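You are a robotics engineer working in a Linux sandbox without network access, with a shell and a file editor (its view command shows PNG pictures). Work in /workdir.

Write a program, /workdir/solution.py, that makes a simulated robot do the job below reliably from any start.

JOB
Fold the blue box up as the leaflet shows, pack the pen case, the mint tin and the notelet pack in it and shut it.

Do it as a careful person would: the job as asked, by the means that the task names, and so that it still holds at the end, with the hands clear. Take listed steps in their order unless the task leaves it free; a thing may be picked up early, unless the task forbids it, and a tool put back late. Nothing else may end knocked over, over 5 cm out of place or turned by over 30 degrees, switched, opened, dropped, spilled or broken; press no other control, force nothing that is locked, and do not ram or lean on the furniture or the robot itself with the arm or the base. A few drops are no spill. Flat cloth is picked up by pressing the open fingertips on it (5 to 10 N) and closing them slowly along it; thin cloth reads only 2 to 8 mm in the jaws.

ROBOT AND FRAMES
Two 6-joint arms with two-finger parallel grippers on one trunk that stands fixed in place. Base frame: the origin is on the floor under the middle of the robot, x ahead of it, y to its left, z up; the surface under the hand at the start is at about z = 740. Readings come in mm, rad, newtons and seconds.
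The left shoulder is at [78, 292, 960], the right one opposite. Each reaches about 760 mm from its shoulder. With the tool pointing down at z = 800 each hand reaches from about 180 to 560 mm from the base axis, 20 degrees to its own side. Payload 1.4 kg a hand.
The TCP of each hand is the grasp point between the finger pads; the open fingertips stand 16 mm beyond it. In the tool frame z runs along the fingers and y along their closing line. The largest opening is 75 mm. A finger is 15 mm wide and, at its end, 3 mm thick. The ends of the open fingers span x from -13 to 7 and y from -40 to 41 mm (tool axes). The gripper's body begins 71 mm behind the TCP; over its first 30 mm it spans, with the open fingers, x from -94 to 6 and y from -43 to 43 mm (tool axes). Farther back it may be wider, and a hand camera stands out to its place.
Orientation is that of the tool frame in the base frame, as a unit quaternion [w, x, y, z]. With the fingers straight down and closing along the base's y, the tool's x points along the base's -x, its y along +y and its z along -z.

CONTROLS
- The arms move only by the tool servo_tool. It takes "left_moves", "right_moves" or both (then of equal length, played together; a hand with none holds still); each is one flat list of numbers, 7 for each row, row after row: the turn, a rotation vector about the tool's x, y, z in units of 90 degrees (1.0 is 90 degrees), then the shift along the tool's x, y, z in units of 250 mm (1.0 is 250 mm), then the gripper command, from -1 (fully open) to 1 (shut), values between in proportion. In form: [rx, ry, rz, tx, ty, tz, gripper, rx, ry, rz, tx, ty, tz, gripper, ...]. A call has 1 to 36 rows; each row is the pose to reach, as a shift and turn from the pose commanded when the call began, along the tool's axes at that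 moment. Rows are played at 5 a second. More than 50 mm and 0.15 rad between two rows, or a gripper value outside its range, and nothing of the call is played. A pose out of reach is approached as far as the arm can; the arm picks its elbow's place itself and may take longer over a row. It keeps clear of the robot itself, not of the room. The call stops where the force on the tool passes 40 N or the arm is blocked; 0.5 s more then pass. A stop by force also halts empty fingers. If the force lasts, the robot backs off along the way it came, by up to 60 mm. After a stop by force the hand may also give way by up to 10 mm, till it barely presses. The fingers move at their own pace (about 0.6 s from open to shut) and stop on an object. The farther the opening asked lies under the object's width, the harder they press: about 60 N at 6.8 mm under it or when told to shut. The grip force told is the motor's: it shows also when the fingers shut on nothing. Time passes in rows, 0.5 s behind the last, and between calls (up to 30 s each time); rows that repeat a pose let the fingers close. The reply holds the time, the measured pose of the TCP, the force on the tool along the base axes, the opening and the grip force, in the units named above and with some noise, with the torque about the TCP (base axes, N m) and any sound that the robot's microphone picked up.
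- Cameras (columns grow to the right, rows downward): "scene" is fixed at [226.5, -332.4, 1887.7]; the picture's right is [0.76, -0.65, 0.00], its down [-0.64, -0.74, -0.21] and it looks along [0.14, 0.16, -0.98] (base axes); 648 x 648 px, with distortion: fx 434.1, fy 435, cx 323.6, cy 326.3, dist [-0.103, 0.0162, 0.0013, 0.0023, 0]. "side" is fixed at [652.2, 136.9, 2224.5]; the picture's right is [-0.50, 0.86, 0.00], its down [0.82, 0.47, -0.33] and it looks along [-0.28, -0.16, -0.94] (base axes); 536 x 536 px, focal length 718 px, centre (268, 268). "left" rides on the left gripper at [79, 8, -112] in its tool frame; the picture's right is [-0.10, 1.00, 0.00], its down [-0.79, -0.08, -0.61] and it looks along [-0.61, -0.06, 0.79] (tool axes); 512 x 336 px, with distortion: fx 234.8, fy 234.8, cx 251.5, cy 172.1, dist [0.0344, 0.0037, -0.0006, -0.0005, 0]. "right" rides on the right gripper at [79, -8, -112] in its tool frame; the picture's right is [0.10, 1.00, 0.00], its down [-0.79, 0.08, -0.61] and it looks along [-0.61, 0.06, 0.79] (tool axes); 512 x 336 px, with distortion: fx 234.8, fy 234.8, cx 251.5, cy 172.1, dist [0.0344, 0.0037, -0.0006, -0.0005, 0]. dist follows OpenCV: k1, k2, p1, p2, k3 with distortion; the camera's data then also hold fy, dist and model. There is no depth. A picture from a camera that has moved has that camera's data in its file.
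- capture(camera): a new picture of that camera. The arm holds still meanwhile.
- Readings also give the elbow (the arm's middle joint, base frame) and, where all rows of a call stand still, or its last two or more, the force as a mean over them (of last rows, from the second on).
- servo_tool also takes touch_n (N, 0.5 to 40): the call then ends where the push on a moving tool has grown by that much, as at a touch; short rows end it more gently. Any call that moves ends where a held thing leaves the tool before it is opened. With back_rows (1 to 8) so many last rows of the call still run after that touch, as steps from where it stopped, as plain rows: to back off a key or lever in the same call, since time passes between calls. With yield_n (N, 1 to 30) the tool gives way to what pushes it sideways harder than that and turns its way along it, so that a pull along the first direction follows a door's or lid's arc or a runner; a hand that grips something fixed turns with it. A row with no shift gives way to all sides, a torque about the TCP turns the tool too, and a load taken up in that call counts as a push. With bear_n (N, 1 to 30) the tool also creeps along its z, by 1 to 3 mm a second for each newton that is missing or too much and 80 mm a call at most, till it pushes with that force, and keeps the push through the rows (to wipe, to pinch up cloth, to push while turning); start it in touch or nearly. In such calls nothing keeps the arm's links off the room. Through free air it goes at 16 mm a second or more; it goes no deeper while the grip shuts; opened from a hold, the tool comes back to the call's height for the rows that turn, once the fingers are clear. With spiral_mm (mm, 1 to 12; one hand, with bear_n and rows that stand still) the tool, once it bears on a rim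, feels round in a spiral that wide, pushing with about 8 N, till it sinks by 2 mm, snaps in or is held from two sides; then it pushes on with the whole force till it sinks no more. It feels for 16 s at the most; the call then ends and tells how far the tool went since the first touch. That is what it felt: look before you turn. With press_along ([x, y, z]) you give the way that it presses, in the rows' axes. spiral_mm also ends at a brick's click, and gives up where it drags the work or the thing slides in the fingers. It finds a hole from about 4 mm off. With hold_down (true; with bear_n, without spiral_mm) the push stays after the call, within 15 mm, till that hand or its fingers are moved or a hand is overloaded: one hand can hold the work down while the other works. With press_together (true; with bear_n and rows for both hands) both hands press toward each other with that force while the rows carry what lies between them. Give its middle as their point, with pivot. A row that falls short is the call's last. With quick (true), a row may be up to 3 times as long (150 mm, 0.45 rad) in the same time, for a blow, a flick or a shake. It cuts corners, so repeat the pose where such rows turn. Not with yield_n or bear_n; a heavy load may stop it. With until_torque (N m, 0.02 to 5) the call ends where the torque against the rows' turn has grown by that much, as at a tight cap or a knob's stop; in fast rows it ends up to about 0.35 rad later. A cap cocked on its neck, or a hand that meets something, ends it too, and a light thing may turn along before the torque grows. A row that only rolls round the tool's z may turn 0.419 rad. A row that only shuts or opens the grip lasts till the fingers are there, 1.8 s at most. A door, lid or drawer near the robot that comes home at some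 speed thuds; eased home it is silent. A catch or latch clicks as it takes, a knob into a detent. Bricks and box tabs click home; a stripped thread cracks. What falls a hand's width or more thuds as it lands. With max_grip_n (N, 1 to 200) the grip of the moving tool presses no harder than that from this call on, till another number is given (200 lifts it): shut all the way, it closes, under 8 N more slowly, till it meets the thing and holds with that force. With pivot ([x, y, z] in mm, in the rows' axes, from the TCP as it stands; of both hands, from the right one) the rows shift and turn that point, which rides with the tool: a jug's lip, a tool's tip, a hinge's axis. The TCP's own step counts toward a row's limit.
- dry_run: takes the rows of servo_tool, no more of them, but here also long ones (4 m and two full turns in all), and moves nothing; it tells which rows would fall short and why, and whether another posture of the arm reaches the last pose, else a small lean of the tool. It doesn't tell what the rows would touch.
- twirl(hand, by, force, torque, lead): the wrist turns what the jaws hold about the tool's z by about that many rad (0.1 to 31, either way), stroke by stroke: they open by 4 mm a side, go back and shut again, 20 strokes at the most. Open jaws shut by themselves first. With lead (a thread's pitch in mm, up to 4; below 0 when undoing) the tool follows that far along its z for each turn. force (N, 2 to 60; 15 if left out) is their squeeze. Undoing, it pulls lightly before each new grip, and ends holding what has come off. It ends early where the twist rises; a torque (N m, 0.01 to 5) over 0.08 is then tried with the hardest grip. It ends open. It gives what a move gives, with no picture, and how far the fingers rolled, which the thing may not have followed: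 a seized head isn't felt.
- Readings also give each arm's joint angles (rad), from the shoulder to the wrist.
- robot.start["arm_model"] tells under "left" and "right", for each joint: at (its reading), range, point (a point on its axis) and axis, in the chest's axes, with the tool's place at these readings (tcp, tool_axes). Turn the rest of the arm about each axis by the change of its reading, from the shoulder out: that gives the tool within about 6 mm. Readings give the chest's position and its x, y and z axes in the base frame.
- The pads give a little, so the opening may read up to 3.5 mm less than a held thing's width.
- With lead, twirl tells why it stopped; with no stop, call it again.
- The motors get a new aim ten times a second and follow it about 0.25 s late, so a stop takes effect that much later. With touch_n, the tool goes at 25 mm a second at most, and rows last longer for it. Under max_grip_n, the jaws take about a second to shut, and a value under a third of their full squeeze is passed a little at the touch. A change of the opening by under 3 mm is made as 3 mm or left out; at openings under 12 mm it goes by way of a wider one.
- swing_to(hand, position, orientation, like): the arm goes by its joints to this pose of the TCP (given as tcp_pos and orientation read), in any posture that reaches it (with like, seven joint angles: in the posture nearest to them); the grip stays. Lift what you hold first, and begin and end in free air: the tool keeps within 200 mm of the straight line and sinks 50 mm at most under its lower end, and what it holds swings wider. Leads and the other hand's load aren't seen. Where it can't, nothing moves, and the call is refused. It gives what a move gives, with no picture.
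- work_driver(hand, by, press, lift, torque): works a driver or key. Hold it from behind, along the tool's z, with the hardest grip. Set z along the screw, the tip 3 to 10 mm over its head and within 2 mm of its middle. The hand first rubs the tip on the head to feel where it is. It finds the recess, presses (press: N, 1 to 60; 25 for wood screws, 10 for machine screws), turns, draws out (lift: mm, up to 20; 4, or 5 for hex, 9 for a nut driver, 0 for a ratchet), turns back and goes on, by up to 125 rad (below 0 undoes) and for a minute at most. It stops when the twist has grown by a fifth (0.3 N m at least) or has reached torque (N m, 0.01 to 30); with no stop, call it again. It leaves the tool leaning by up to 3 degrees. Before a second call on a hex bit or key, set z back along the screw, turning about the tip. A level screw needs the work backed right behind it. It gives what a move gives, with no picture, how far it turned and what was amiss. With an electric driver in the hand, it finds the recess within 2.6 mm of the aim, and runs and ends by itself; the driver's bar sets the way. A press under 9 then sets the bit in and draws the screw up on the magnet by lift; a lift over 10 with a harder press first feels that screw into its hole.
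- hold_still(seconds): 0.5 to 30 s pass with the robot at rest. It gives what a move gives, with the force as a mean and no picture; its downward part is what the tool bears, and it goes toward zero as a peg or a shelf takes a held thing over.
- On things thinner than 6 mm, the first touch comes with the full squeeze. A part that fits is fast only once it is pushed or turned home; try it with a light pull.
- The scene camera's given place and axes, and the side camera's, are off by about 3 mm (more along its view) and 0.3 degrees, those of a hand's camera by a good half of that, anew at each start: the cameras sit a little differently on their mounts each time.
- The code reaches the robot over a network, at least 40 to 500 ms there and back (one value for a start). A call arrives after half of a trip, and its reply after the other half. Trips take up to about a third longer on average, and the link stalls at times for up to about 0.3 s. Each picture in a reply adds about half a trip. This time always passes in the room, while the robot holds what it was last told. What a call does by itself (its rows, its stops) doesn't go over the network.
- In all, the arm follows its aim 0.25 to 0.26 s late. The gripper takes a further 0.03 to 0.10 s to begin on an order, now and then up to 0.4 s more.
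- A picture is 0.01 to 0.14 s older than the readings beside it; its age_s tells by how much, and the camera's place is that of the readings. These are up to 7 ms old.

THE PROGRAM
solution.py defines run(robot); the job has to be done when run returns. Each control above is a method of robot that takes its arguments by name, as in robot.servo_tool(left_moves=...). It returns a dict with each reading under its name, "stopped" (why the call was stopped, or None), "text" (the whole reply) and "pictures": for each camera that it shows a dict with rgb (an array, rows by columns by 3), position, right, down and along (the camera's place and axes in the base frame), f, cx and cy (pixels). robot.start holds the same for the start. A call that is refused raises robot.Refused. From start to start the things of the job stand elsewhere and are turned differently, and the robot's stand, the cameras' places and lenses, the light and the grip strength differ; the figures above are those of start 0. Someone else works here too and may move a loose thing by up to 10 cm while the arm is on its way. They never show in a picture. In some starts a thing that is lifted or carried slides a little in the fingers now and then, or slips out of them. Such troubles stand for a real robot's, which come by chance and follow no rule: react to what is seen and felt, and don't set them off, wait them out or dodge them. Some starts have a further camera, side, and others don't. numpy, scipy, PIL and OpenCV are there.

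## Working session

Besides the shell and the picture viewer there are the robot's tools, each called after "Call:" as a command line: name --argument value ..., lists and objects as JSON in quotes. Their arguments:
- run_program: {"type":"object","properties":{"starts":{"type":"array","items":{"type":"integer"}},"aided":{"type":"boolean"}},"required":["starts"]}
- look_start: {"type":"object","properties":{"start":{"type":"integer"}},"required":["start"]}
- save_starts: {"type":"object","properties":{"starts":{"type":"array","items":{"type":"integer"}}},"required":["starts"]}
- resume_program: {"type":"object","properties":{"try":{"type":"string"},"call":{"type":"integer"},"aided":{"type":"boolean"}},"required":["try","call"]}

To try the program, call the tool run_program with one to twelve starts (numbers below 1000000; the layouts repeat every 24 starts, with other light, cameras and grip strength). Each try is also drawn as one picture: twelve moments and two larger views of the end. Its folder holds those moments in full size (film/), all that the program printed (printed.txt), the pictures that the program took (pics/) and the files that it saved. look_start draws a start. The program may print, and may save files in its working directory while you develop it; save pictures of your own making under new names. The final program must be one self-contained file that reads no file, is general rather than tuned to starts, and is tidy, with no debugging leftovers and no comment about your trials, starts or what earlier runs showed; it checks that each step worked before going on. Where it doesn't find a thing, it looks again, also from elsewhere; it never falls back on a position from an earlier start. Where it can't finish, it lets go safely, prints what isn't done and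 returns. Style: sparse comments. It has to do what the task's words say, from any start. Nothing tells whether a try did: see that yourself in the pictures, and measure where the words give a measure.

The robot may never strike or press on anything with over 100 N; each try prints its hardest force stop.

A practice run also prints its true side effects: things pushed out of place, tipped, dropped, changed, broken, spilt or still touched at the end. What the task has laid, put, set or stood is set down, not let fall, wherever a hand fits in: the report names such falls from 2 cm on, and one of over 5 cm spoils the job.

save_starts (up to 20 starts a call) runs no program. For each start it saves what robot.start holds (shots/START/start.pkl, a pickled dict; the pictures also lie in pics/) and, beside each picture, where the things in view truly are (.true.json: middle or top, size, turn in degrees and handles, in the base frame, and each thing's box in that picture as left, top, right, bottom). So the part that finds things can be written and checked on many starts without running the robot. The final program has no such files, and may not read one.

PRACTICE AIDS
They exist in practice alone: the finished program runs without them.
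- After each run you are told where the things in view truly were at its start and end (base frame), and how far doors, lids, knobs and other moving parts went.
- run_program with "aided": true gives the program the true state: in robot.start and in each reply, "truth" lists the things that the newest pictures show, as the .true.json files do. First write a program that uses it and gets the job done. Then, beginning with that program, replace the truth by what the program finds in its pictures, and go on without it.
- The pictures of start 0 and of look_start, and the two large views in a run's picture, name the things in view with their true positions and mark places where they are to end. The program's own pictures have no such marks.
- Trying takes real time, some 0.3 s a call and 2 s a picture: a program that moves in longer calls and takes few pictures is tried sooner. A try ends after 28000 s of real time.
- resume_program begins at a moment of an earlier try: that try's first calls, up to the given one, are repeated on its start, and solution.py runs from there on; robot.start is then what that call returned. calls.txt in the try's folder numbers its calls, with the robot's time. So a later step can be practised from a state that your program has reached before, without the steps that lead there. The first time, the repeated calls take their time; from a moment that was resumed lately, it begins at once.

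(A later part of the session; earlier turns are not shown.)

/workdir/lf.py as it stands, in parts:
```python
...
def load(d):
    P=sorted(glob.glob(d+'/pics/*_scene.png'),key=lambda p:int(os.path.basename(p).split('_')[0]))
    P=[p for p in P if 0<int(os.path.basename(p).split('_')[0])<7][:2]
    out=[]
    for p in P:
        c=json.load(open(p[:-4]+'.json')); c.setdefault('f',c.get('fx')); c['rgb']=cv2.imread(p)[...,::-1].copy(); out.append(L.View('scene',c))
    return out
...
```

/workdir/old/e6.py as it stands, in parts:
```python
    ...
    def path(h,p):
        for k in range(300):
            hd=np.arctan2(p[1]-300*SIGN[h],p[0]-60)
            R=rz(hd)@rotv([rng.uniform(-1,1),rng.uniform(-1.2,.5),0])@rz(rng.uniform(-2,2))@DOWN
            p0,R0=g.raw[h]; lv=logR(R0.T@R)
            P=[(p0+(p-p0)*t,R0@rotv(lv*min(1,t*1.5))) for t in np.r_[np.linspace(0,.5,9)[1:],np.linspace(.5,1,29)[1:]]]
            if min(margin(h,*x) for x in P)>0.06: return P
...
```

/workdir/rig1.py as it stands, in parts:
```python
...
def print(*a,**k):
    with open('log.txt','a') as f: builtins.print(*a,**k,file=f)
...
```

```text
truly, parts that move: blue box right lid wing turns from 90 (shut) to 0 (open) degrees: 0 at the start, 0 to 149.8 on the way, 88.7 at the end; blue box right back ear turns from 90 (shut) to 0 (open) degrees: 0 at the start, -14.9 to 149.6 on the way, 89.4 at the end; blue box lid turns from 90 (shut) to 0 (open) degrees: 0 at the start, -0.3 to 94.6 on the way, 94.6 at the end; blue box right front ear turns from 90 (shut) to 0 (open) degrees: -0 at the start, -14.6 to 149.3 on the way, 89.6 at the end; blue box back wall turns from 90 (shut) to 0 (open) degrees: -0 at the start, -2 to 90.5 on the way, 87.5 at the end; blue box right side turns from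 90 (shut) to 0 (open) degrees: 0 at the start, 0 to 143 on the way, 89.6 at the end; blue box lid flap turns from 90 (shut) to 0 (open) degrees: 0 at the start, -12.9 to 132.6 on the way, 85.1 at the end; blue box front wall turns from 90 (shut) to 0 (open) degrees: -0 at the start, -0.1 to 90.6 on the way, 89.4 at the end

start 177: the program ran to its end; ended at 979 s after 514 calls; force stops 0; side effects: none; picture: runs/076_start177/film.png
truly, at the start (base frame, mm): blue box middle [490.0, -140.0, 741.0], turned -8.0 degrees; pen case middle [364.0, -404.0, 750.0], turned -27.0 degrees; blue box inside top [491.0, -139.0, 743.0], turned -8.0 degrees; mint tin middle [471.0, 363.0, 750.0], turned 0.0 degrees; notelet pack middle [483.0, 280.0, 749.0], turned 98.0 degrees; blue box left side middle [371.0, -124.0, 741.0], turned to 0.0 degrees (shut 90.0, open 0.0); blue box left front ear middle [355.0, -241.0, 741.0], turned to -0.0 degrees (shut 90.0, open 0.0); blue box left lid wing middle [412.0, 102.0, 741.0], turned to 0.0 degrees (shut 90.0, open 0.0); blue box front wall middle [475.0, -255.0, 741.0], turned to -0.0 degrees (shut 90.0, open 0.0); blue box left back ear middle [387.0, -10.0, 741.0], turned to 0.0 degrees (shut 90.0, open 0.0); blue box wall top middle [471.0, -282.0, 741.0], turned to -0.0 degrees (shut 90.0, open 0.0); blue box inner wall middle [467.0, -309.0, 741.0], turned to 0.0 degrees (shut 90.0, open 0.0); blue box back wall middle [506.0, -26.0, 741.0], turned to -0.0 degrees (shut 90.0, open 0.0); blue box lid middle [521.0, 84.0, 741.0], turned to 0.0 degrees (shut 90.0, open 0.0); blue box lid flap middle [535.0, 189.0, 741.0], turned to 0.0 degrees (shut 90.0, open 0.0); blue box right side middle [610.0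, -157.0, 741.0], turned to 0.0 degrees (shut 90.0, open 0.0)
truly, at the end (base frame, mm): blue box middle [390.0, -109.0, 741.0], turned 0.0 degrees; pen case middle [391.0, -147.0, 753.0], turned 0.0 degrees; blue box inside top [390.0, -107.0, 743.0], turned 0.0 degrees; mint tin middle [432.0, -80.0, 753.0], turned -91.0 degrees; notelet pack middle [349.0, -85.0, 752.0], turned 91.0 degrees; blue box left front ear middle [322.0, -197.0, 766.0], turned to 89.6 degrees (shut 90.0, open 0.0); blue box wall top middle [390.0, -197.0, 790.0], turned to 86.3 degrees (shut 90.0, open 0.0); blue box front wall middle [390.0, -200.0, 766.0], turned to 89.4 degrees (shut 90.0, open 0.0); blue box inner wall middle [390.0, -193.0, 766.0], turned to 92.8 degrees (shut 90.0, open 0.0); blue box lid flap middle [390.0, -189.0, 763.0], turned to 85.0 degrees (shut 90.0, open 0.0); blue box left side middle [293.0, -109.0, 766.0], turned to 89.6 degrees (shut 90.0, open 0.0); blue box left lid wing middle [297.0, -104.0, 767.0], turned to 88.1 degrees (shut 90.0, open 0.0); blue box right front ear middle [457.0, -197.0, 766.0], turned to 89.6 degrees (shut 90.0, open 0.0); blue box lid middle [390.0, -102.0, 786.0], turned to 94.7 degrees (shut 90.0, open 0.0); blue box left back ear middle [320.0, -20.0, 766.0], turned to 89.4 degrees (shut 90.0, open 0.0); blue box right lid wing middle [482.0, -104.0, 767.0], turned to 89.3 degrees (shut 90.0, open 0.0)
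truly, parts that move: blue box left side turns from 90 (shut) to 0 (open) degrees: 0 at the start, 0 to 142.5 on the way, 89.6 at the end; blue box left front ear turns from 90 (shut) to 0 (open) degrees: -0 at the start, -13.6 to 149.8 on the way, 89.6 at the end; blue box left lid wing turns from 90 (shut) to 0 (open) degrees: 0 at the start, 0 to 148.7 on the way, 88.1 at the end; blue box front wall turns from 90 (shut) to 0 (open) degrees: -0 at the start, -0.1 to 90.6 on the way, 89.4 at the end; blue box left back ear turns from 90 (shut) to 0 (open) degrees: 0 at the start, -13.9 to 149.3 on the way, 89.4 at the end; blue box wall top turns from 90 (shut) to 0 (open) degrees: -0 at the start, -0 to 99.4 on the way, 86.3 at the end; blue box inner wall turns from 90 (shut) to 0 (open) degrees: 0 at the start, -0.1 to 109.3 on the way, 92.8 at the end; blue box back wall turns from 90 (shut) to 0 (open) degrees: -0 at the start, -1.9 to 90.5 on the way, 87.5 at the end

start 185: the program ran to its end; ended at 939 s after 569 calls; force stops 4, the hardest at 40 N; side effects: none; picture: runs/076_start185/film.png
truly, at the start (base frame, mm): blue box middle [431.0, 209.0, 741.0], turned -162.0 degrees; pen case middle [435.0, -248.0, 750.0], turned 139.0 degrees; blue box inside top [432.0, 207.0, 743.0], turned -162.0 degrees; mint tin middle [533.0, 453.0, 750.0], turned -69.0 degrees; notelet pack middle [428.0, 473.0, 749.0], turned 175.0 degrees; blue box right front ear middle [280.0, 283.0, 741.0], turned to -0.0 degrees (shut 90.0, open 0.0); blue box inner wall middle [378.0, 371.0, 741.0], turned to 0.0 degrees (shut 90.0, open 0.0); blue box wall top middle [386.0, 345.0, 741.0], turned to -0.0 degrees (shut 90.0, open 0.0); blue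 box front wall middle [395.0, 319.0, 741.0], turned to -0.0 degrees (shut 90.0, open 0.0); blue box right back ear middle [353.0, 62.0, 741.0], turned to 0.0 degrees (shut 90.0, open 0.0); blue box right lid wing middle [398.0, -44.0, 741.0], turned to 0.0 degrees (shut 90.0, open 0.0); blue box right side middle [316.0, 171.0, 741.0], turned to 0.0 degrees (shut 90.0, open 0.0); blue box left front ear middle [509.0, 358.0, 741.0], turned to -0.0 degrees (shut 90.0, open 0.0); blue box back wall middle [467.0, 99.0, 741.0], turned to -0.0 degrees (shut 90.0, open 0.0); blue box lid middle [502.0, -6.0, 741.0], turned to 0.0 degrees (shut 90.0, open 0.0); blue box left side middle [546.0, 247.0, 741.0], turned to 0.0 degrees (shut 90.0, open 0.0)
truly, at the end (base frame, mm): blue box middle [398.0, 119.0, 741.0], turned -179.0 degrees; pen case middle [398.0, 71.0, 753.0], turned -179.0 degrees; blue box inside top [398.0, 117.0, 743.0], turned -179.0 degrees; mint tin middle [440.0, 147.0, 753.0], turned 91.0 degrees; notelet pack middle [356.0, 142.0, 752.0], turned 92.0 degrees; blue box right front ear middle [329.0, 206.0, 766.0], turned to 89.6 degrees (shut 90.0, open 0.0); blue box wall top middle [396.0, 207.0, 790.0], turned to 86.0 degrees (shut 90.0, open 0.0); blue box front wall middle [396.0, 211.0, 766.0], turned to 89.4 degrees (shut 90.0, open 0.0); blue box inner wall middle [396.0, 203.0, 766.0], turned to 93.1 degrees (shut 90.0, open 0.0); blue box lid flap middle [396.0, 199.0, 763.0], turned to 85.1 degrees (shut 90.0, open 0.0); blue box right side middle [301.0, 117.0, 766.0], turned to 89.6 degrees (shut 90.0, open 0.0); blue box right lid wing middle [305.0, 112.0, 767.0], turned to 88.2 degrees (shut 90.0, open 0.0); blue box left front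 ear middle [463.0, 209.0, 766.0], turned to 89.6 degrees (shut 90.0, open 0.0); blue box lid middle [398.0, 112.0, 786.0], turned to 94.6 degrees (shut 90.0, open 0.0); blue box right back ear middle [330.0, 29.0, 766.0], turned to 89.4 degrees (shut 90.0, open 0.0); blue box left lid wing middle [491.0, 116.0, 767.0], turned to 87.8 degrees (shut 90.0, open 0.0)
truly, parts that move: blue box right front ear turns from 90 (shut) to 0 (open) degrees: -0 at the start, -14 to 149.7 on the way, 89.6 at the end; blue box inner wall turns from 90 (shut) to 0 (open) degrees: 0 at the start, 0 to 109.3 on the way, 93.1 at the end; blue box wall top turns from 90 (shut) to 0 (open) degrees: -0 at the start, -0 to 97.9 on the way, 86 at the end; blue box front wall turns from 90 (shut) to 0 (open) degrees: -0 at the start, -0.2 to 90.5 on the way, 89.4 at the end; blue box right back ear turns from 90 (shut) to 0 (open) degrees: 0 at the start, -14.2 to 149.5 on the way, 89.4 at the end; blue box right lid wing turns from 90 (shut) to 0 (open) degrees: 0 at the start, 0 to 148.9 on the way, 88.2 at the end; blue box right side turns from 90 (shut) to 0 (open) degrees: 0 at the start, 0 to 142.7 on the way, 89.6 at the end; blue box left front ear turns from 90 (shut) to 0 (open) degrees: -0 at the start, -23.8 to 148.8 on the way, 89.6 at the end

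start 187: the program ran to its end; ended at 940 s after 554 calls; force stops 3, the hardest at 40 N; side effects: none; picture: runs/076_start187/film.png
truly, at the start (base frame, mm): blue box middle [343.0, -84.0, 741.0], turned 173.0 degrees; pen case middle [283.0, -526.0, 750.0], turned 29.0 degrees; blue box inside top [343.0, -86.0, 743.0], turned 173.0 degrees; mint tin middle [402.0, 199.0, 750.0], turned 169.0 degrees; notelet pack middle [232.0, 238.0, 749.0], turned 29.0 degrees; blue box wall top middle [362.0, 58.0, 741.0], turned to -0.0 degrees (shut 90.0, open 0.0); blue box inner wall middle [365.0, 84.0, 741.0], turned to 0.0 degrees (shut 90.0, open 0.0); blue box front wall middle [358.0, 31.0, 741.0], turned to -0.0 degrees (shut 90.0, open 0.0); blue box right front ear middle [239.0, 48.0, 741.0], turned to -0.0 degrees (shut 90.0, open 0.0); blue box back wall middle [328.0, -199.0, 741.0], turned to -0.0 degrees (shut 90.0, open 0.0); blue box right side middle [223.0, -69.0, 741.0], turned to 0.0 degrees (shut 90.0, open 0.0); blue box left front ear middle [478.0, 16.0, 741.0], turned to -0.0 degrees (shut 90.0, open 0.0); blue box lid middle [314.0, -309.0, 741.0], turned to 0.0 degrees (shut 90.0, open 0.0); blue box left back ear middle [447.0, -214.0, 741.0], turned to 0.0 degrees (shut 90.0, open 0.0); blue box right back ear middle [209.0, -183.0, 741.0], turned to 0.0 degrees (shut 90.0, open 0.0); blue box left lid wing middle [423.0, -326.0, 741.0], turned to 0.0 degrees (shut 90.0, open 0.0)
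truly, at the end (base frame, mm): blue box middle [395.0, 124.0, 741.0], turned -179.0 degrees; pen case middle [392.0, 78.0, 753.0], turned -180.0 degrees; blue box inside top [395.0, 122.0, 743.0], turned -179.0 degrees; mint tin middle [435.0, 156.0, 753.0], turned -89.0 degrees; notelet pack middle [350.0, 148.0, 752.0], turned -88.0 degrees; blue box right front ear middle [326.0, 211.0, 766.0], turned to 89.6 degrees (shut 90.0, open 0.0); blue box wall top middle [393.0, 212.0, 790.0], turned to 86.1 degrees (shut 90.0, open 0.0); blue box front wall middle [393.0, 215.0, 766.0], turned to 89.4 degrees (shut 90.0, open 0.0); blue box inner wall middle [393.0, 208.0, 766.0], turned to 93.0 degrees (shut 90.0, open 0.0); blue box lid flap middle [393.0, 204.0, 763.0], turned to 85.3 degrees (shut 90.0, open 0.0); blue box right side middle [298.0, 122.0, 766.0], turned to 89.6 degrees (shut 90.0, open 0.0); blue box right lid wing middle [302.0, 117.0, 767.0], turned to 87.8 degrees (shut 90.0, open 0.0); blue box left front ear middle [460.0, 213.0, 766.0], turned to 89.6 degrees (shut 90.0, open 0.0); blue box lid middle [395.0, 117.0, 786.0], turned to 94.5 degrees (shut 90.0, open 0.0); blue box right back ear middle [326.0, 34.0, 766.0], turned to 89.4 degrees (shut 90.0, open 0.0); blue box left lid wing middle [487.0, 121.0, 767.0], turned to 89.0 degrees (shut 90.0, open 0.0)
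truly, parts that move: blue box wall top turns from 90 (shut) to 0 (open) degrees: -0 at the start, -0 to 97.8 on the way, 86.1 at the end; blue box inner wall turns from 90 (shut) to 0 (open) degrees: 0 at the start, 0 to 109.5 on the way, 93 at the end; blue box front wall turns from 90 (shut) to 0 (open) degrees: -0 at the start, -0.1 to 90.5 on the way, 89.4 at the end; blue box right front ear turns from 90 (shut) to 0 (open) degrees: -0 at the start, -15.1 to 149.7 on the way, 89.6 at the end; blue box back wall turns from 90 (shut) to 0 (open) degrees: -0 at the start, -1.9 to 90.5 on the way, 87.7 at the end; blue box right side turns from 90 (shut) to 0 (open) degrees: 0 at the start, 0 to 143.2 on the way, 89.6 at the end; blue box left front ear turns from 90 (shut) to 0 (open) degrees: -0 at the start, -23.9 to 149 on the way, 89.6 at the end; blue box lid turns from 90 (shut) to 0 (open) degrees: 0 at the start, -0.7 to 94.5 on the way, 94.5 at the end
```

```bash
cd /workdir && md5sum solution.py bak/v8/lib.py && for d in runs/076_*; do echo "$d: $(cat $d/printed.txt | tr '\n' '|' | cut -c1-300)"; done; cat chk72.py; ls runs/076_start188; ls runs/076_start188/pics | wc -l
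```

```text
59b49c7e119669ade9d18daf7c4e443a  solution.py
59b49c7e119669ade9d18daf7c4e443a  bak/v8/lib.py
runs/076_start168: 
runs/076_start169: 
runs/076_start170: 
runs/076_start173: 
runs/076_start177: 
runs/076_start178: 
runs/076_start180: 
runs/076_start182: 
runs/076_start183: 
runs/076_start185: 
runs/076_start187: 
runs/076_start188: 
import glob,os,json,sys,numpy as np,cv2
tiles=[]
for s in [132,134,135,138,130,120,121,122,124,126,128,139]:
    P=sorted(glob.glob(f'runs/072_start{s}/pics/*.png'),key=lambda p:int(os.path.basename(p).split('_')[0]))
    k=max(i for i in range(2,len(P)) if all('scene' in P[i-j] for j in range(3)))
    im=cv2.imread(P[k]); c=json.load(open(P[k][:-4]+'.json'))
    d=np.array([395,-110 if s==130 else 115,750])-c['position']
    z=d@c['along']; f=c.get('f',c.get('fx')); u,v=c['cx']+f*(d@c['right'])/z,c['cy']+f*(d@c['down'])/z
    r=int(f*190/z)
    t=cv2.resize(cv2.getRectSubPix(im,(2*r,2*r),(float(u),float(v))),(330,330),interpolation=cv2.INTER_CUBIC)
    cv2.putText(t,str(s),(6,24),0,0.8,(0,0,255),2); tiles.append(t)
cv2.imwrite('v/contents72.png',np.vstack([np.hstack(tiles[i:i+4]) for i in (0,4,8)]))
calls.txt
film
film.png
pics
printed.txt
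solution.py
286
```

View /workdir/runs/076_start188/film.png

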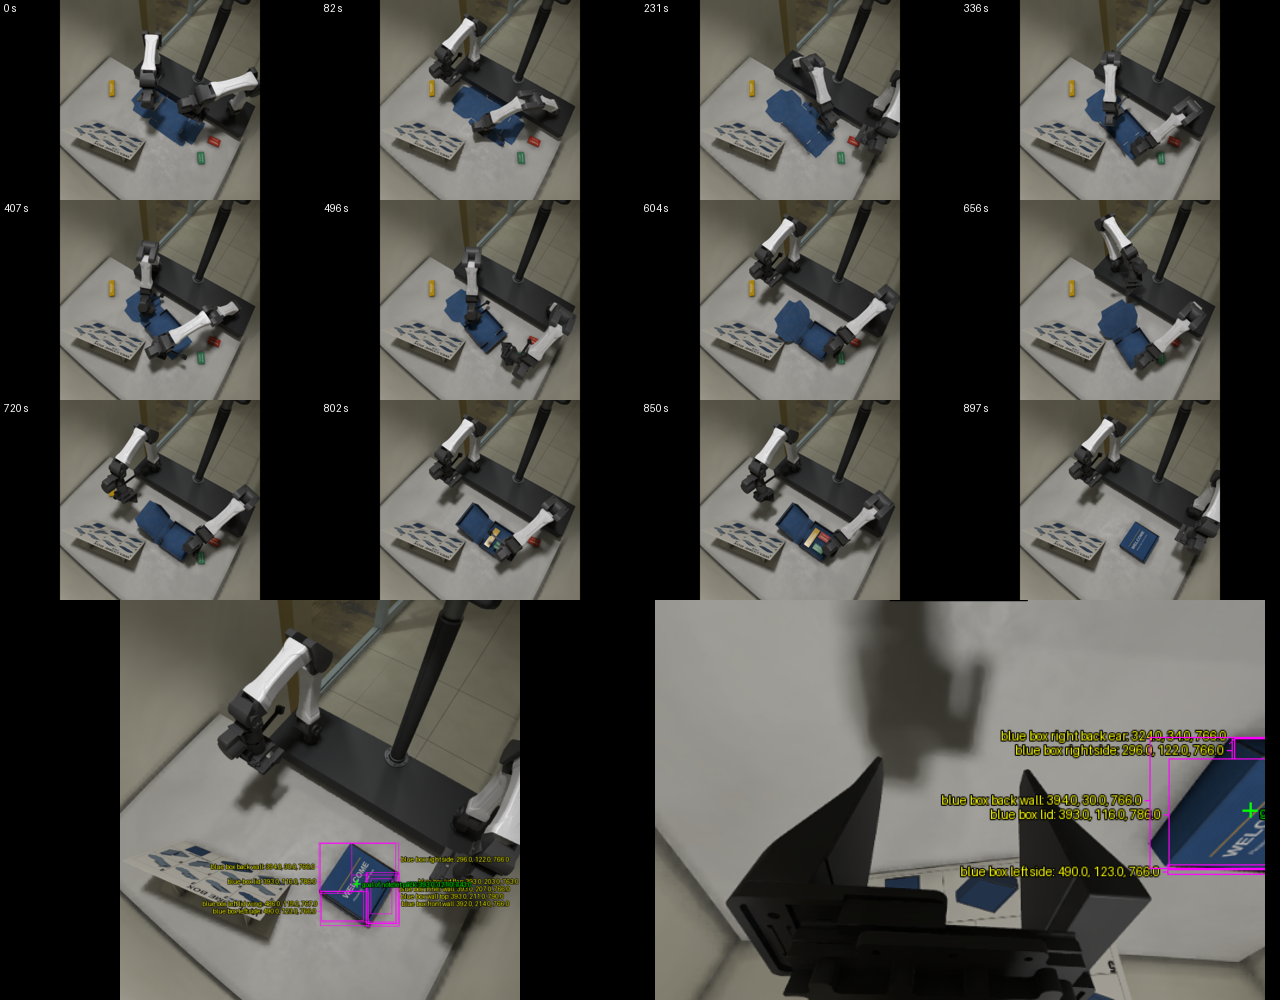

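```bash
cd /workdir && cat > chk76.py <<'E'
import glob,os,json,sys,numpy as np,cv2
def tile(p,s):
    im=cv2.imread(p); c=json.load(open(p[:-4]+'.json'))
    d=np.array([395,-110 if s%24 in (9,10,16) else 115,750])-c['position']
    z=d@c['along']; f=c.get('f',c.get('fx')); u,v=c['cx']+f*(d@c['right'])/z,c['cy']+f*(d@c['down'])/z
    r=int(f*180/z)
    t=cv2.resize(cv2.getRectSubPix(im,(2*r,2*r),(float(u),float(v))),(250,250),interpolation=cv2.INTER_CUBIC)
    cv2.putText(t,str(s),(6,24),0,0.8,(0,0,255),2); return t
tiles=[]
for s in [188,178,180,182,183,168,169,170,173,177,185,187]:
    P=sorted(glob.glob(f'runs/076_start{s}/pics/*.png'),key=lambda p:int(os.path.basename(p).split('_')[0]))
    k=max(i for i in range(2,len(P)) if all('scene' in P[i-j] for j in range(3)))
    tiles+=[tile(P[k],s),tile([p for p in P if 'scene' in p][-1],s)]
cv2.imwrite('v/contents76.png',np.vstack([np.hstack(tiles[i:i+6]) for i in range(0,24,6)]))
E
python3 chk76.py; head -5 runs/076_start185/calls.txt | cut -c1-250; for d in runs/076_*; do echo "== $d"; grep -iE "stop|thud|slip|left the|leaves|block" $d/calls.txt | cut -c1-170 | head -8; done
```

```text
1 2.3 s servo_tool
2 2.4 s capture
3 4.7 s servo_tool
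4 4.8 s capture
5 11.8 s servo_tool
== runs/076_start168
== runs/076_start169
== runs/076_start170
== runs/076_start173
== runs/076_start177
== runs/076_start178
== runs/076_start180
== runs/076_start182
== runs/076_start183
== runs/076_start185
== runs/076_start187
== runs/076_start188
```

View /workdir/v/contents76.png

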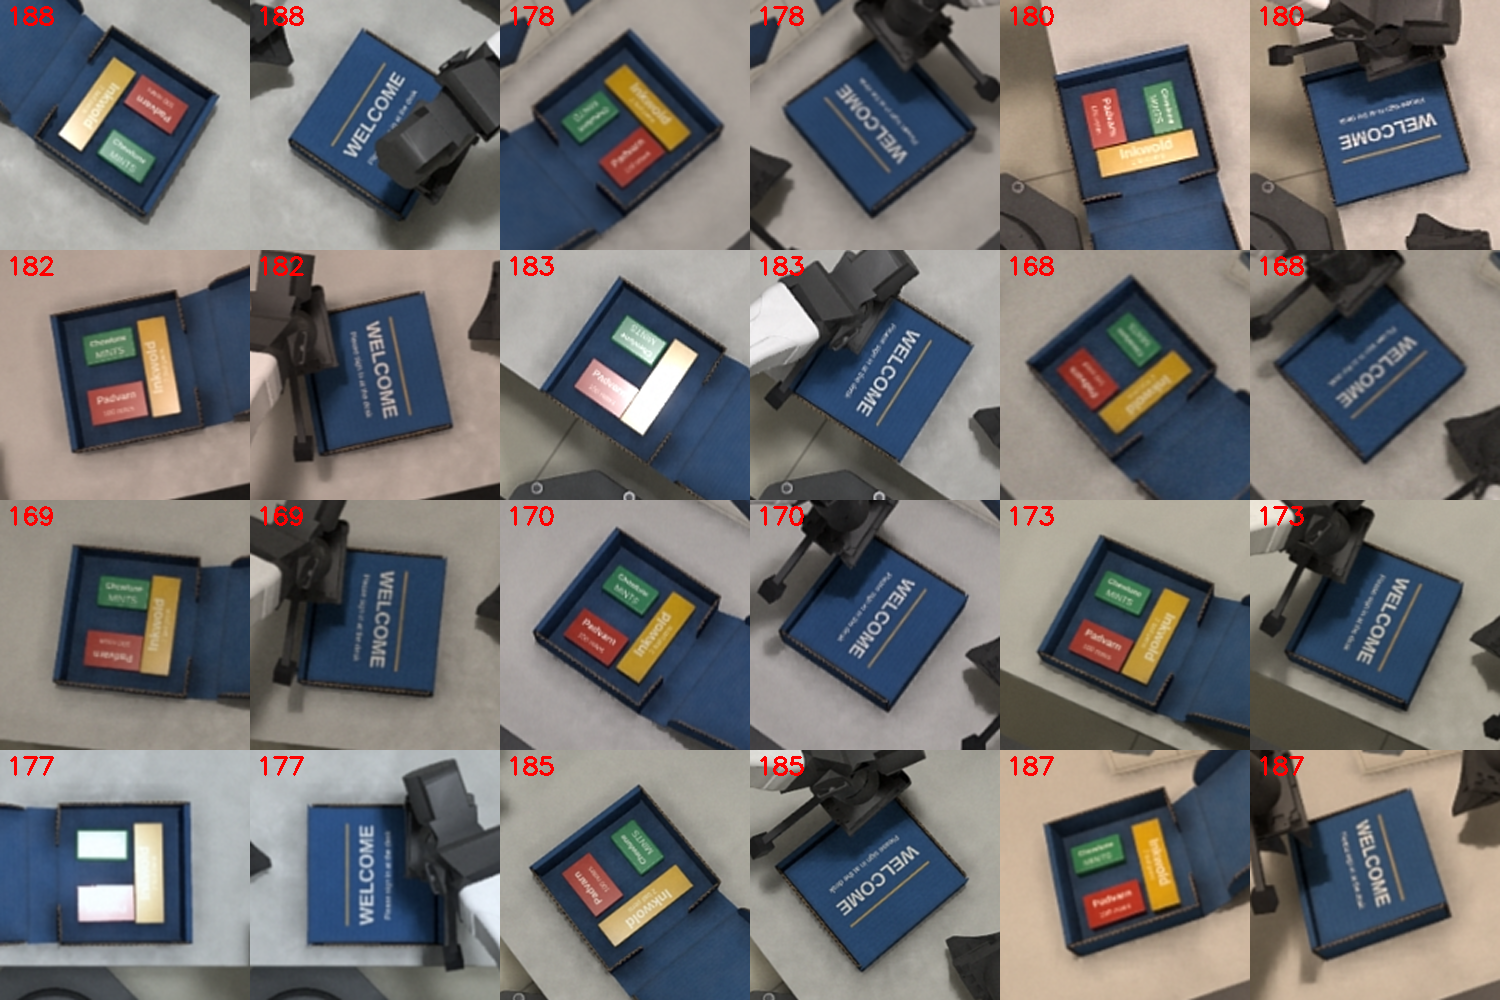

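```bash
cd /workdir && cmp solution.py runs/076_start187/solution.py && echo same; grep -nE "^(import|from) " solution.py; grep -nE "open\(|imread|imwrite|pickle|np\.load|np\.save|truth|sleep|#" solution.py; grep -n "print(" solution.py; grep -niE "start [0-9]|trial|earlier run|debug|todo" solution.py; sed -n 1440,1504p solution.py
python3 - <<'E'
import glob,os
for s in [188,178,180,182,183,168,169,170,173,177,185,187]:
    P=sorted(glob.glob(f'runs/076_start{s}/pics/*.png'),key=lambda p:int(os.path.basename(p).split('_')[0]))
    q=''.join({'scene':'S','side':'d','left':'l','right':'r'}[os.path.basename(p)[:-4].split('_')[-1]] for p in P)
    print(s,len(q),q[:34],'...',q[-80:])
E
```

```text
same
1:import re
2:from collections import namedtuple
3:from contextlib import suppress
4:from functools import partial
5:from itertools import product
7:import cv2
8:import numpy as np
9:from scipy.ndimage import map_coordinates
10:from scipy.spatial import cKDTree
11:from scipy.spatial.transform import Rotation
42:# ---------------------------------------------------------------- arms
53:# Balls (x, y, z, radius in the tool frame) that enclose camera, wrist and gripper.
185:# ---------------------------------------------------------------- the box
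270:# ---------------------------------------------------------------- pictures
272:# Size, hues, and the least saturation without and with glare.
490:# ---------------------------------------------------------------- moving
632:# ---------------------------------------------------------------- poses, on one box or on an array of them
634:# Places in a cross-section are complex numbers, y + iz.
734:# ---------------------------------------------------------------- finding and holding
746:        # Till they are seen, box and leaflet count as obstacles straight ahead.
1032:# ---------------------------------------------------------------- the job
1034:# How far inside the crease the hind finger presses, the opening, the push and the grip.
1503:            print(f'Could not {what}: {trouble}. Not done:', ', '.join(name for name, _ in steps[k:]))
        self.go(front, stop(-93 + 22j, 0, 18), stop(-93 + 22j, 0, 18),
                stop(-93 + 40j, 10, 20), stop(-93 + 42j, 50, 20), step=10)
        self.go(back, under_lid(self.box, 90, 45, 116, -40, 0, 2), under_lid(self.box, 90, 60, 113, -40, 0, 2), step=12)
        self.state.update(back=90, lid=59)
        if self.lag(back)[2] > 9:
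            raise Failed('a wing catches on a side')
        self.go(front, stop(-135 + 50j, 50, 30), stop(-150 + 120j, 40, 70), step=18)
        self.look(front, ['lid'])
        self.go(front, astride(self.box, 52, 50, 25, 36), astride(self.box, 66, 60, 25, 32, -2j), step=15)
        self.go(back, under_lid(self.box, 90, 45, 110, -40),
                behind(125 + 110j), behind(115 + 30j), behind(96 + 30j, 1), step=20)
        self.move({front: [astride(self.box, 68, 108, 25, 27, 4)], back: [behind(95 + 30j, 3)]},
                  step=5, swing=4, rest=2)
        self.go(front, astride(self.box, 82, 105, 25, 27, 4 - 3j), step=5)
        self.move({front: [astride(self.box, 83, 60, 25, 10, -4j)], back: [behind(95 + 30j, 1)]}, step=5, swing=4)

    def shut(self):
        if self.state['back'] + self.state['lid'] < 160:
            self.tuck_flap()
        else:
            self.approach(self.front, lambda box: astride(box, 90, 0, 15, -10).but(80 * Z), ['lid'])
        self.go(self.front, astride(self.box, 90, 0, 15, -10, -12j), step=5)
        self.wait(8)
        self.state.update(SHUT)
        self.release(self.front)
        self.release(self.back)
        self.look(self.front, ['lid'])
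        if self.state['lid'] < 85:
            raise Failed('the lid stands open')

    def steps(self):
        return [('find the box', self.survey), ('find the things', self.plan),
                *[(f'set the {name} aside', partial(self.make_room, name)) for name in ITEMS],
                ('fold a side up', self.fold_side), ('fold the other side up', self.fold_side),
                *[('fold an ear in', partial(self.fold_ear, s, e)) for e in (1, -1) for s in (1, -1)],
                ('lift the front wall', self.lift_front), ('fold the front wall up', self.raise_front),
                ('fold the inner wall down', self.roll_front), ('lock the front wall', self.lock_front),
                ('fold the back wall up', self.raise_back),
                *[('fold a wing in', partial(self.fold_wing, s)) for s in (1, -1)],
                ('fold the flap in', self.fold_flap),
                *[(f'pack the {name}', partial(self.pack, name)) for name in ITEMS],
                ('check the contents', self.check_contents), ('shut the lid', self.shut),
                ('take the hands away', partial(self.park, *SIGN))]

    def attempt(self, step):
        """After a failure, let go, look anew and ask for more room to spare."""
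        for self.ample in 10, 10, 16:
            try:
                return step()
            except Failed:
                self.withdraw()
                self.find_box()
        step()


def run(robot):
    job = Job(robot)
    steps = job.steps()
    for k, (what, step) in enumerate(steps):
        try:
            job.attempt(step)
        except (Failed, robot.Refused) as trouble:
            job.withdraw()
            print(f'Could not {what}: {trouble}. Not done:', ', '.join(name for name, _ in steps[k:]))
            return
188 143 SlrdSSlllllllrrrrrrrSSSSlSlSlSlSlS ... SrSrSrSlSlSlSlSlSlSrSlSlSlSlSlSrSSSlSlSrSlSrSrSrSrSlSrSrSrrSrllSlllSlSSSlSrSlSlS
178 154 SlrdSSlllllllrrrrrrrSSdSdSdrrSrllS ... SlSlSlSlSrSrSrSrSrSrSrSrSrSlSrSrSrSrSrSlSrSlSlSlSlSrSlSlSrrSrllSlllSlSSSrSlSrSrS
180 147 SlrdSSlllllllrrrrrrrSSSSrrSrllllSl ... SrSrSrSrSrSlSlSlSlSlSlSrSlSlSlSlSlSrSlSrSrSrSrSlSrSrSrrSrllSllSSSllSlSSSlSrSlSlS
182 143 SlrdSSlllllllrrrrrrrSSSSllllSllSlS ... SrSrSrSrSrSlSlSlSlSlSlSrSlSlSlSlSlSrSlSrSrSrSrSlSrSrSrrSrllSllSSSllSlSSSlSrSlSlS
183 144 SlrdSSlllllllrrrrrrrSSSSrrSrlllllS ... SrSrSrSrSrSlSlSlSlSlSlSrSlSlSlSlSlSrSlSrSrSrSrSlSrSrSrrSrllSllSSSllSlSSSlSrSlSlS
168 140 SlrdSSlllllllrrrrrrrSSdSSllSlllSlr ... SrSlSrSrSrSrSrSlSlSlSlSlSlSrSlSlSlSlSlSrSlSrSrSrSrSlSrSrSrrSrllSlllSlSSSlSrSlSlS
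169 143 SlrdSSlllllllrrrrrrrSSSSllSlllSllS ... SlSrSrSrSrSrSlSlSlSlSlSlSlSrSlSlSlSlSlSrSlSrSrSrSrSlSrSrSrrSrllSlllSlSSSlSrSlSlS
170 144 SlrdSSlllllllrrrrrrrSSdSSrrSrllSll ... SlSrSrSrSrSrSlSlSlSlSlSlSlSrSlSlSlSlSlSrSlSrSrSrSrSlSrSrSrrSrllSlllSlSSSlSrSlSlS
173 143 SlrdSSlllllllrrrrrrrSSdSSdrrSrlSSS ... SlSlSrSrSrSrSrSlSlSlSlSlSlSrSlSlSlSlSlSrSlSrSrSrSrSlSrSrSrrSrllSlllSlSSSlSrSlSlS
177 144 SlrdSSlllllllrrrrrrrSSdSSllSlllSlr ... SrSrSlSlSlSlSlSrSrSrSrSrSrSlSrSrSrSrSrSlSrSlSlSlSlSrSlSlSrrSrllSlllSlSSSrSlSrSrS
185 151 SlrdSSlllllllrrrrrrrSSSSrrSrlSlSlS ... SrSrSrSrSrSlSlSlSlSlSlSlSlSrSlSlSlSlSlSrSlSrSrSrSrSlSrSrSrrSrllSlllSlSSSlSrSlSlS
187 149 SlrdSSlllllllrrrrrrrSSSSllSlllSlrS ... SrSlSrSrSrSrSrSlSlSlSlSlSlSrSlSlSlSlSlSrSlSrSrSrSrSlSrSrSrrSrllSlllSlSSSlSrSlSlS
```

```bash
cd /workdir && grep -n "def locate" -A22 solution.py; grep -n "def inspect" -A22 solution.py; python3 - <<'E'
import glob,os,cv2,numpy as np
rows=[]
for s,pat in [(180,'llSllSSSllS'),(182,'llSllSSSllS'),(183,'llSllSSSllS'),(173,'rrSrlSSS')]:
    P=sorted(glob.glob(f'runs/076_start{s}/pics/*.png'),key=lambda p:int(os.path.basename(p).split('_')[0]))
    q=''.join({'scene':'S','side':'d','left':'l','right':'r'}[os.path.basename(p)[:-4].split('_')[-1]] for p in P)
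    k=q.index(pat); r=[]
    for i in (20,k+2,k+4,k+7):
        t=cv2.resize(cv2.imread(P[i]),(400,400),interpolation=cv2.INTER_AREA)
        cv2.putText(t,f'{s} '+os.path.basename(P[i])[:-4],(6,22),0,0.7,(0,0,255),2); r.append(t)
    rows.append(np.hstack(r))
cv2.imwrite('v/relocate76.png',np.vstack(rows))
E
```

```text
871:    def locate(self, name):
872-        found = []
873-        for stance in STANCES:
874-            self.park(*SIGN, stance=stance)
875-            for camera in sorted(self.robot.start['pictures'], key=lambda camera: camera in SIGN):
876-                found.append(find_item(self.state, self.view(camera), name))
877-                if found[-1][1] < 14:
878-                    return found[-1][0]
879-        item, error = min(found, key=lambda find: find[1])
880-        if error > 45:
881-            raise Failed(f'the {name} is not to be seen')
882-        return item
883-
884-    def approach(self, hand, hover, loose=()):
885-        """Go to hover(box), and look from there till the box is where it was thought to be."""
886-        for _ in range(3):
887-            self.travel(hand, hover(self.box))
888-            self.look(hand, loose)
889-            if norm(hover(self.box).point - self.aim[hand].point) < 20:
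890-                return self.go(hand, hover(self.box))
891-        raise Failed('the box keeps moving')
892-
893-    def check_grip(self, hand, thickness):
936:    def inspect(self, hand, name, over):
937-        """Look for the item from a little beside `over`, so that all of it is in the picture."""
938-        self.travel(hand, over.but(over.R[:, 0] * [20, 20, 0], width=75).within_reach(hand))
939-        item, error = find_item(self.state, self.view(hand), name)
940-        if error > 45:
941-            raise Failed(f'the {name} has gone')
942-        return item, error
943-
944-    def best_spot(self, name, start, spots, gaps):
945-        """The spot nearest to `start` that leaves these gaps, and keeps off other things and the table's rim."""
946-        others = [other.point(balls_of(key)[:, :3]) for key, other in self.items.items() if key != name]
947-        for *place, radius in balls_of(name):
948-            centre = spots.point(place)
949-            gaps = gaps + [centre[:, 0] - self.edge - radius, self.room(centre[:, None], radius),
950-                           cKDTree(np.concatenate(others)).query(centre)[0] - 30 - radius]
951-        k = np.argmax(np.min(gaps, 0).clip(max=36) - norm(spots.origin - start, axis=1) / 40)
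952-        return Frame(spots.origin[k], spots.R[k])
953-
954-    def slide(self, name, hand, pose, item):
955-        """Lay the fingertips over the item and draw it to where it can be grasped."""
956-        back = unit(pose(item).R[:, 2] * [-1, -1, 0])
957-        spots = stacked((item.origin + turn(Z, veer) @ back * distance, item.R)
958-                        for veer in range(-30, 31, 15) for distance in range(60, 201, 20))
```

View /workdir/v/relocate76.png

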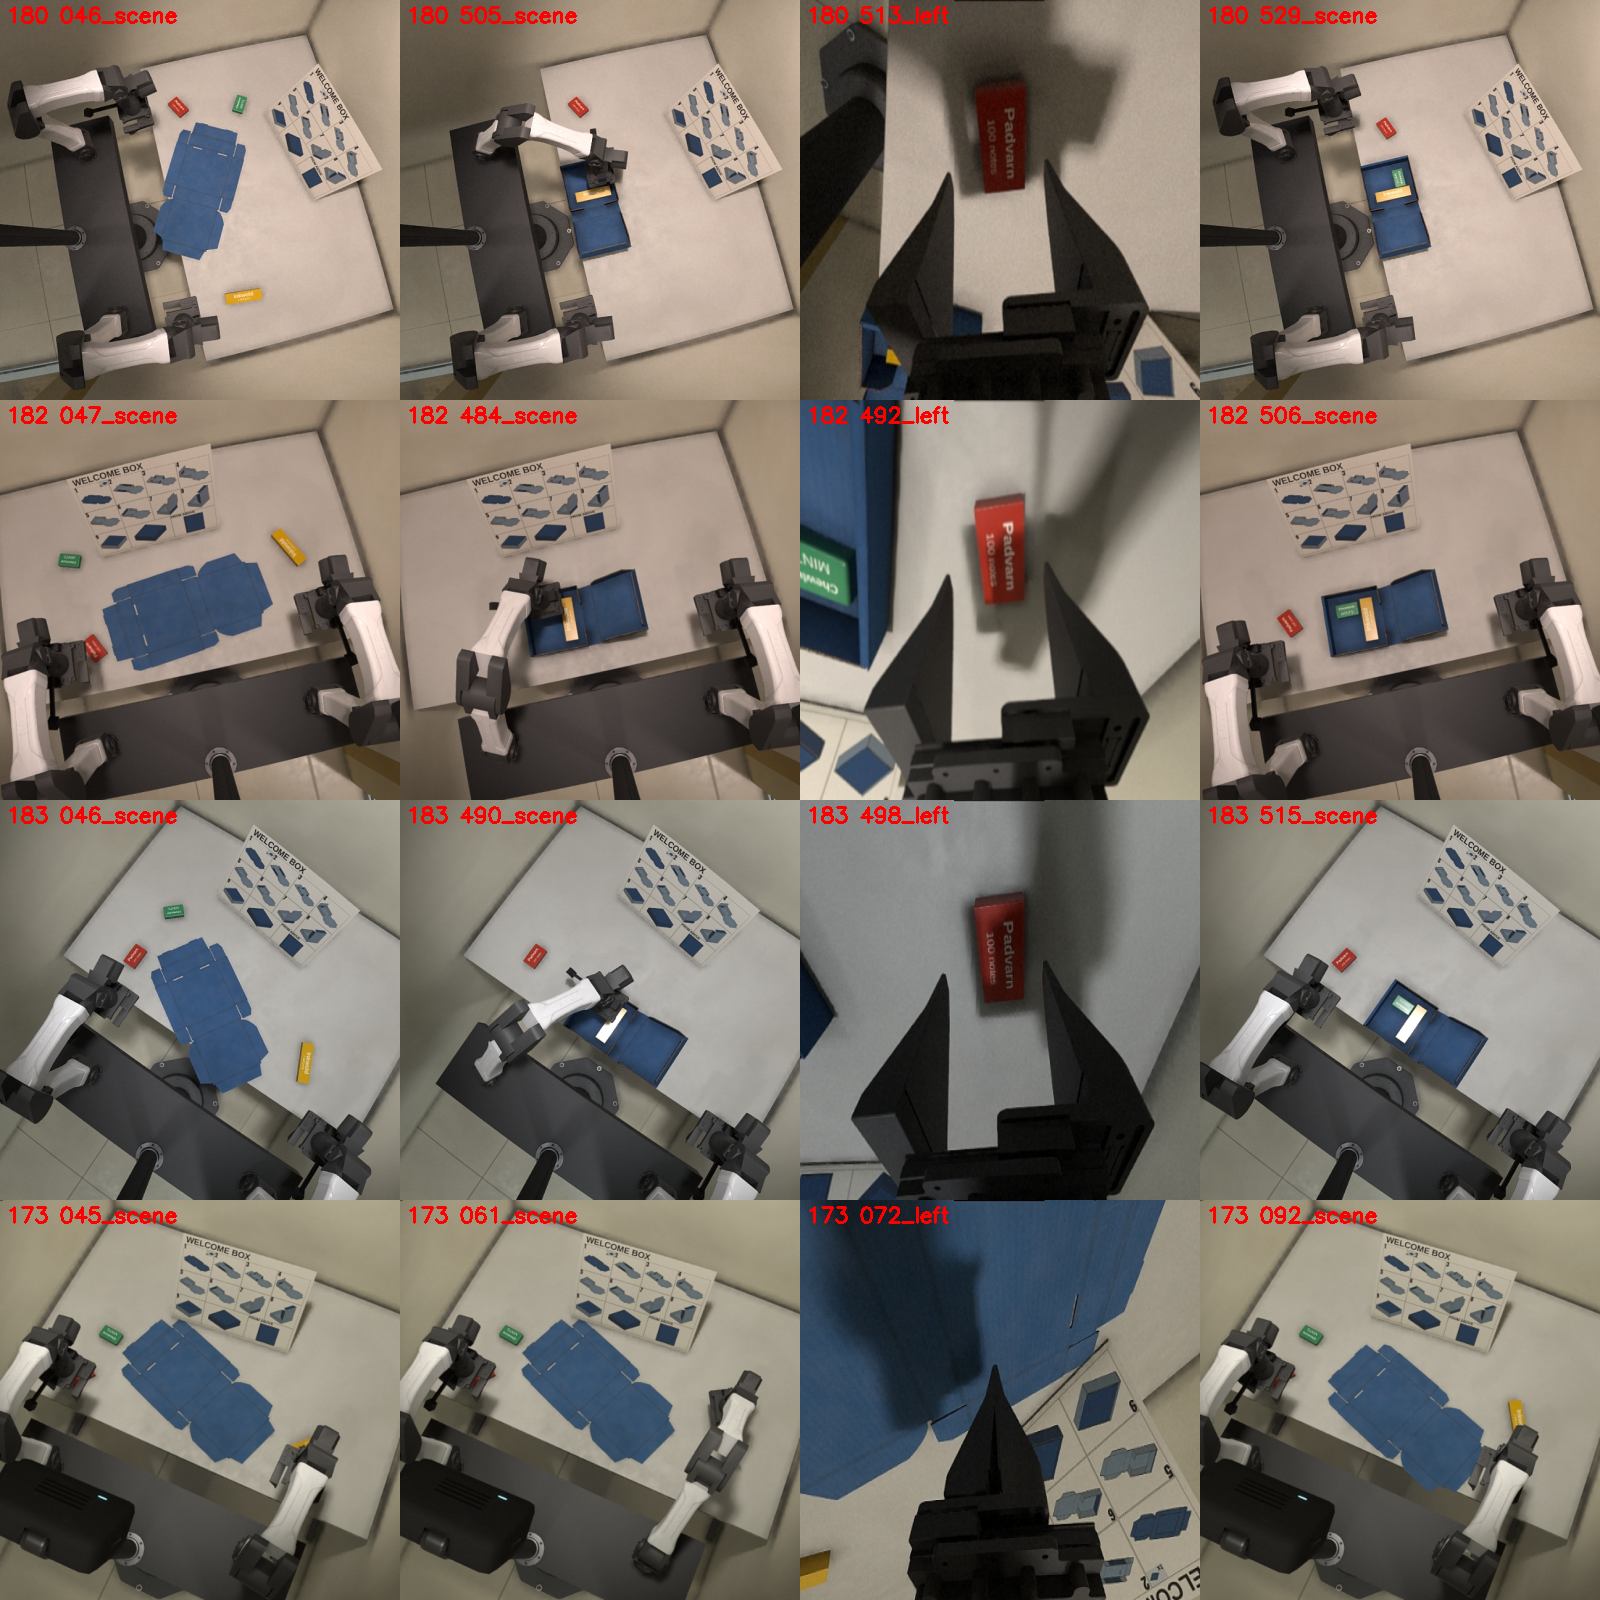

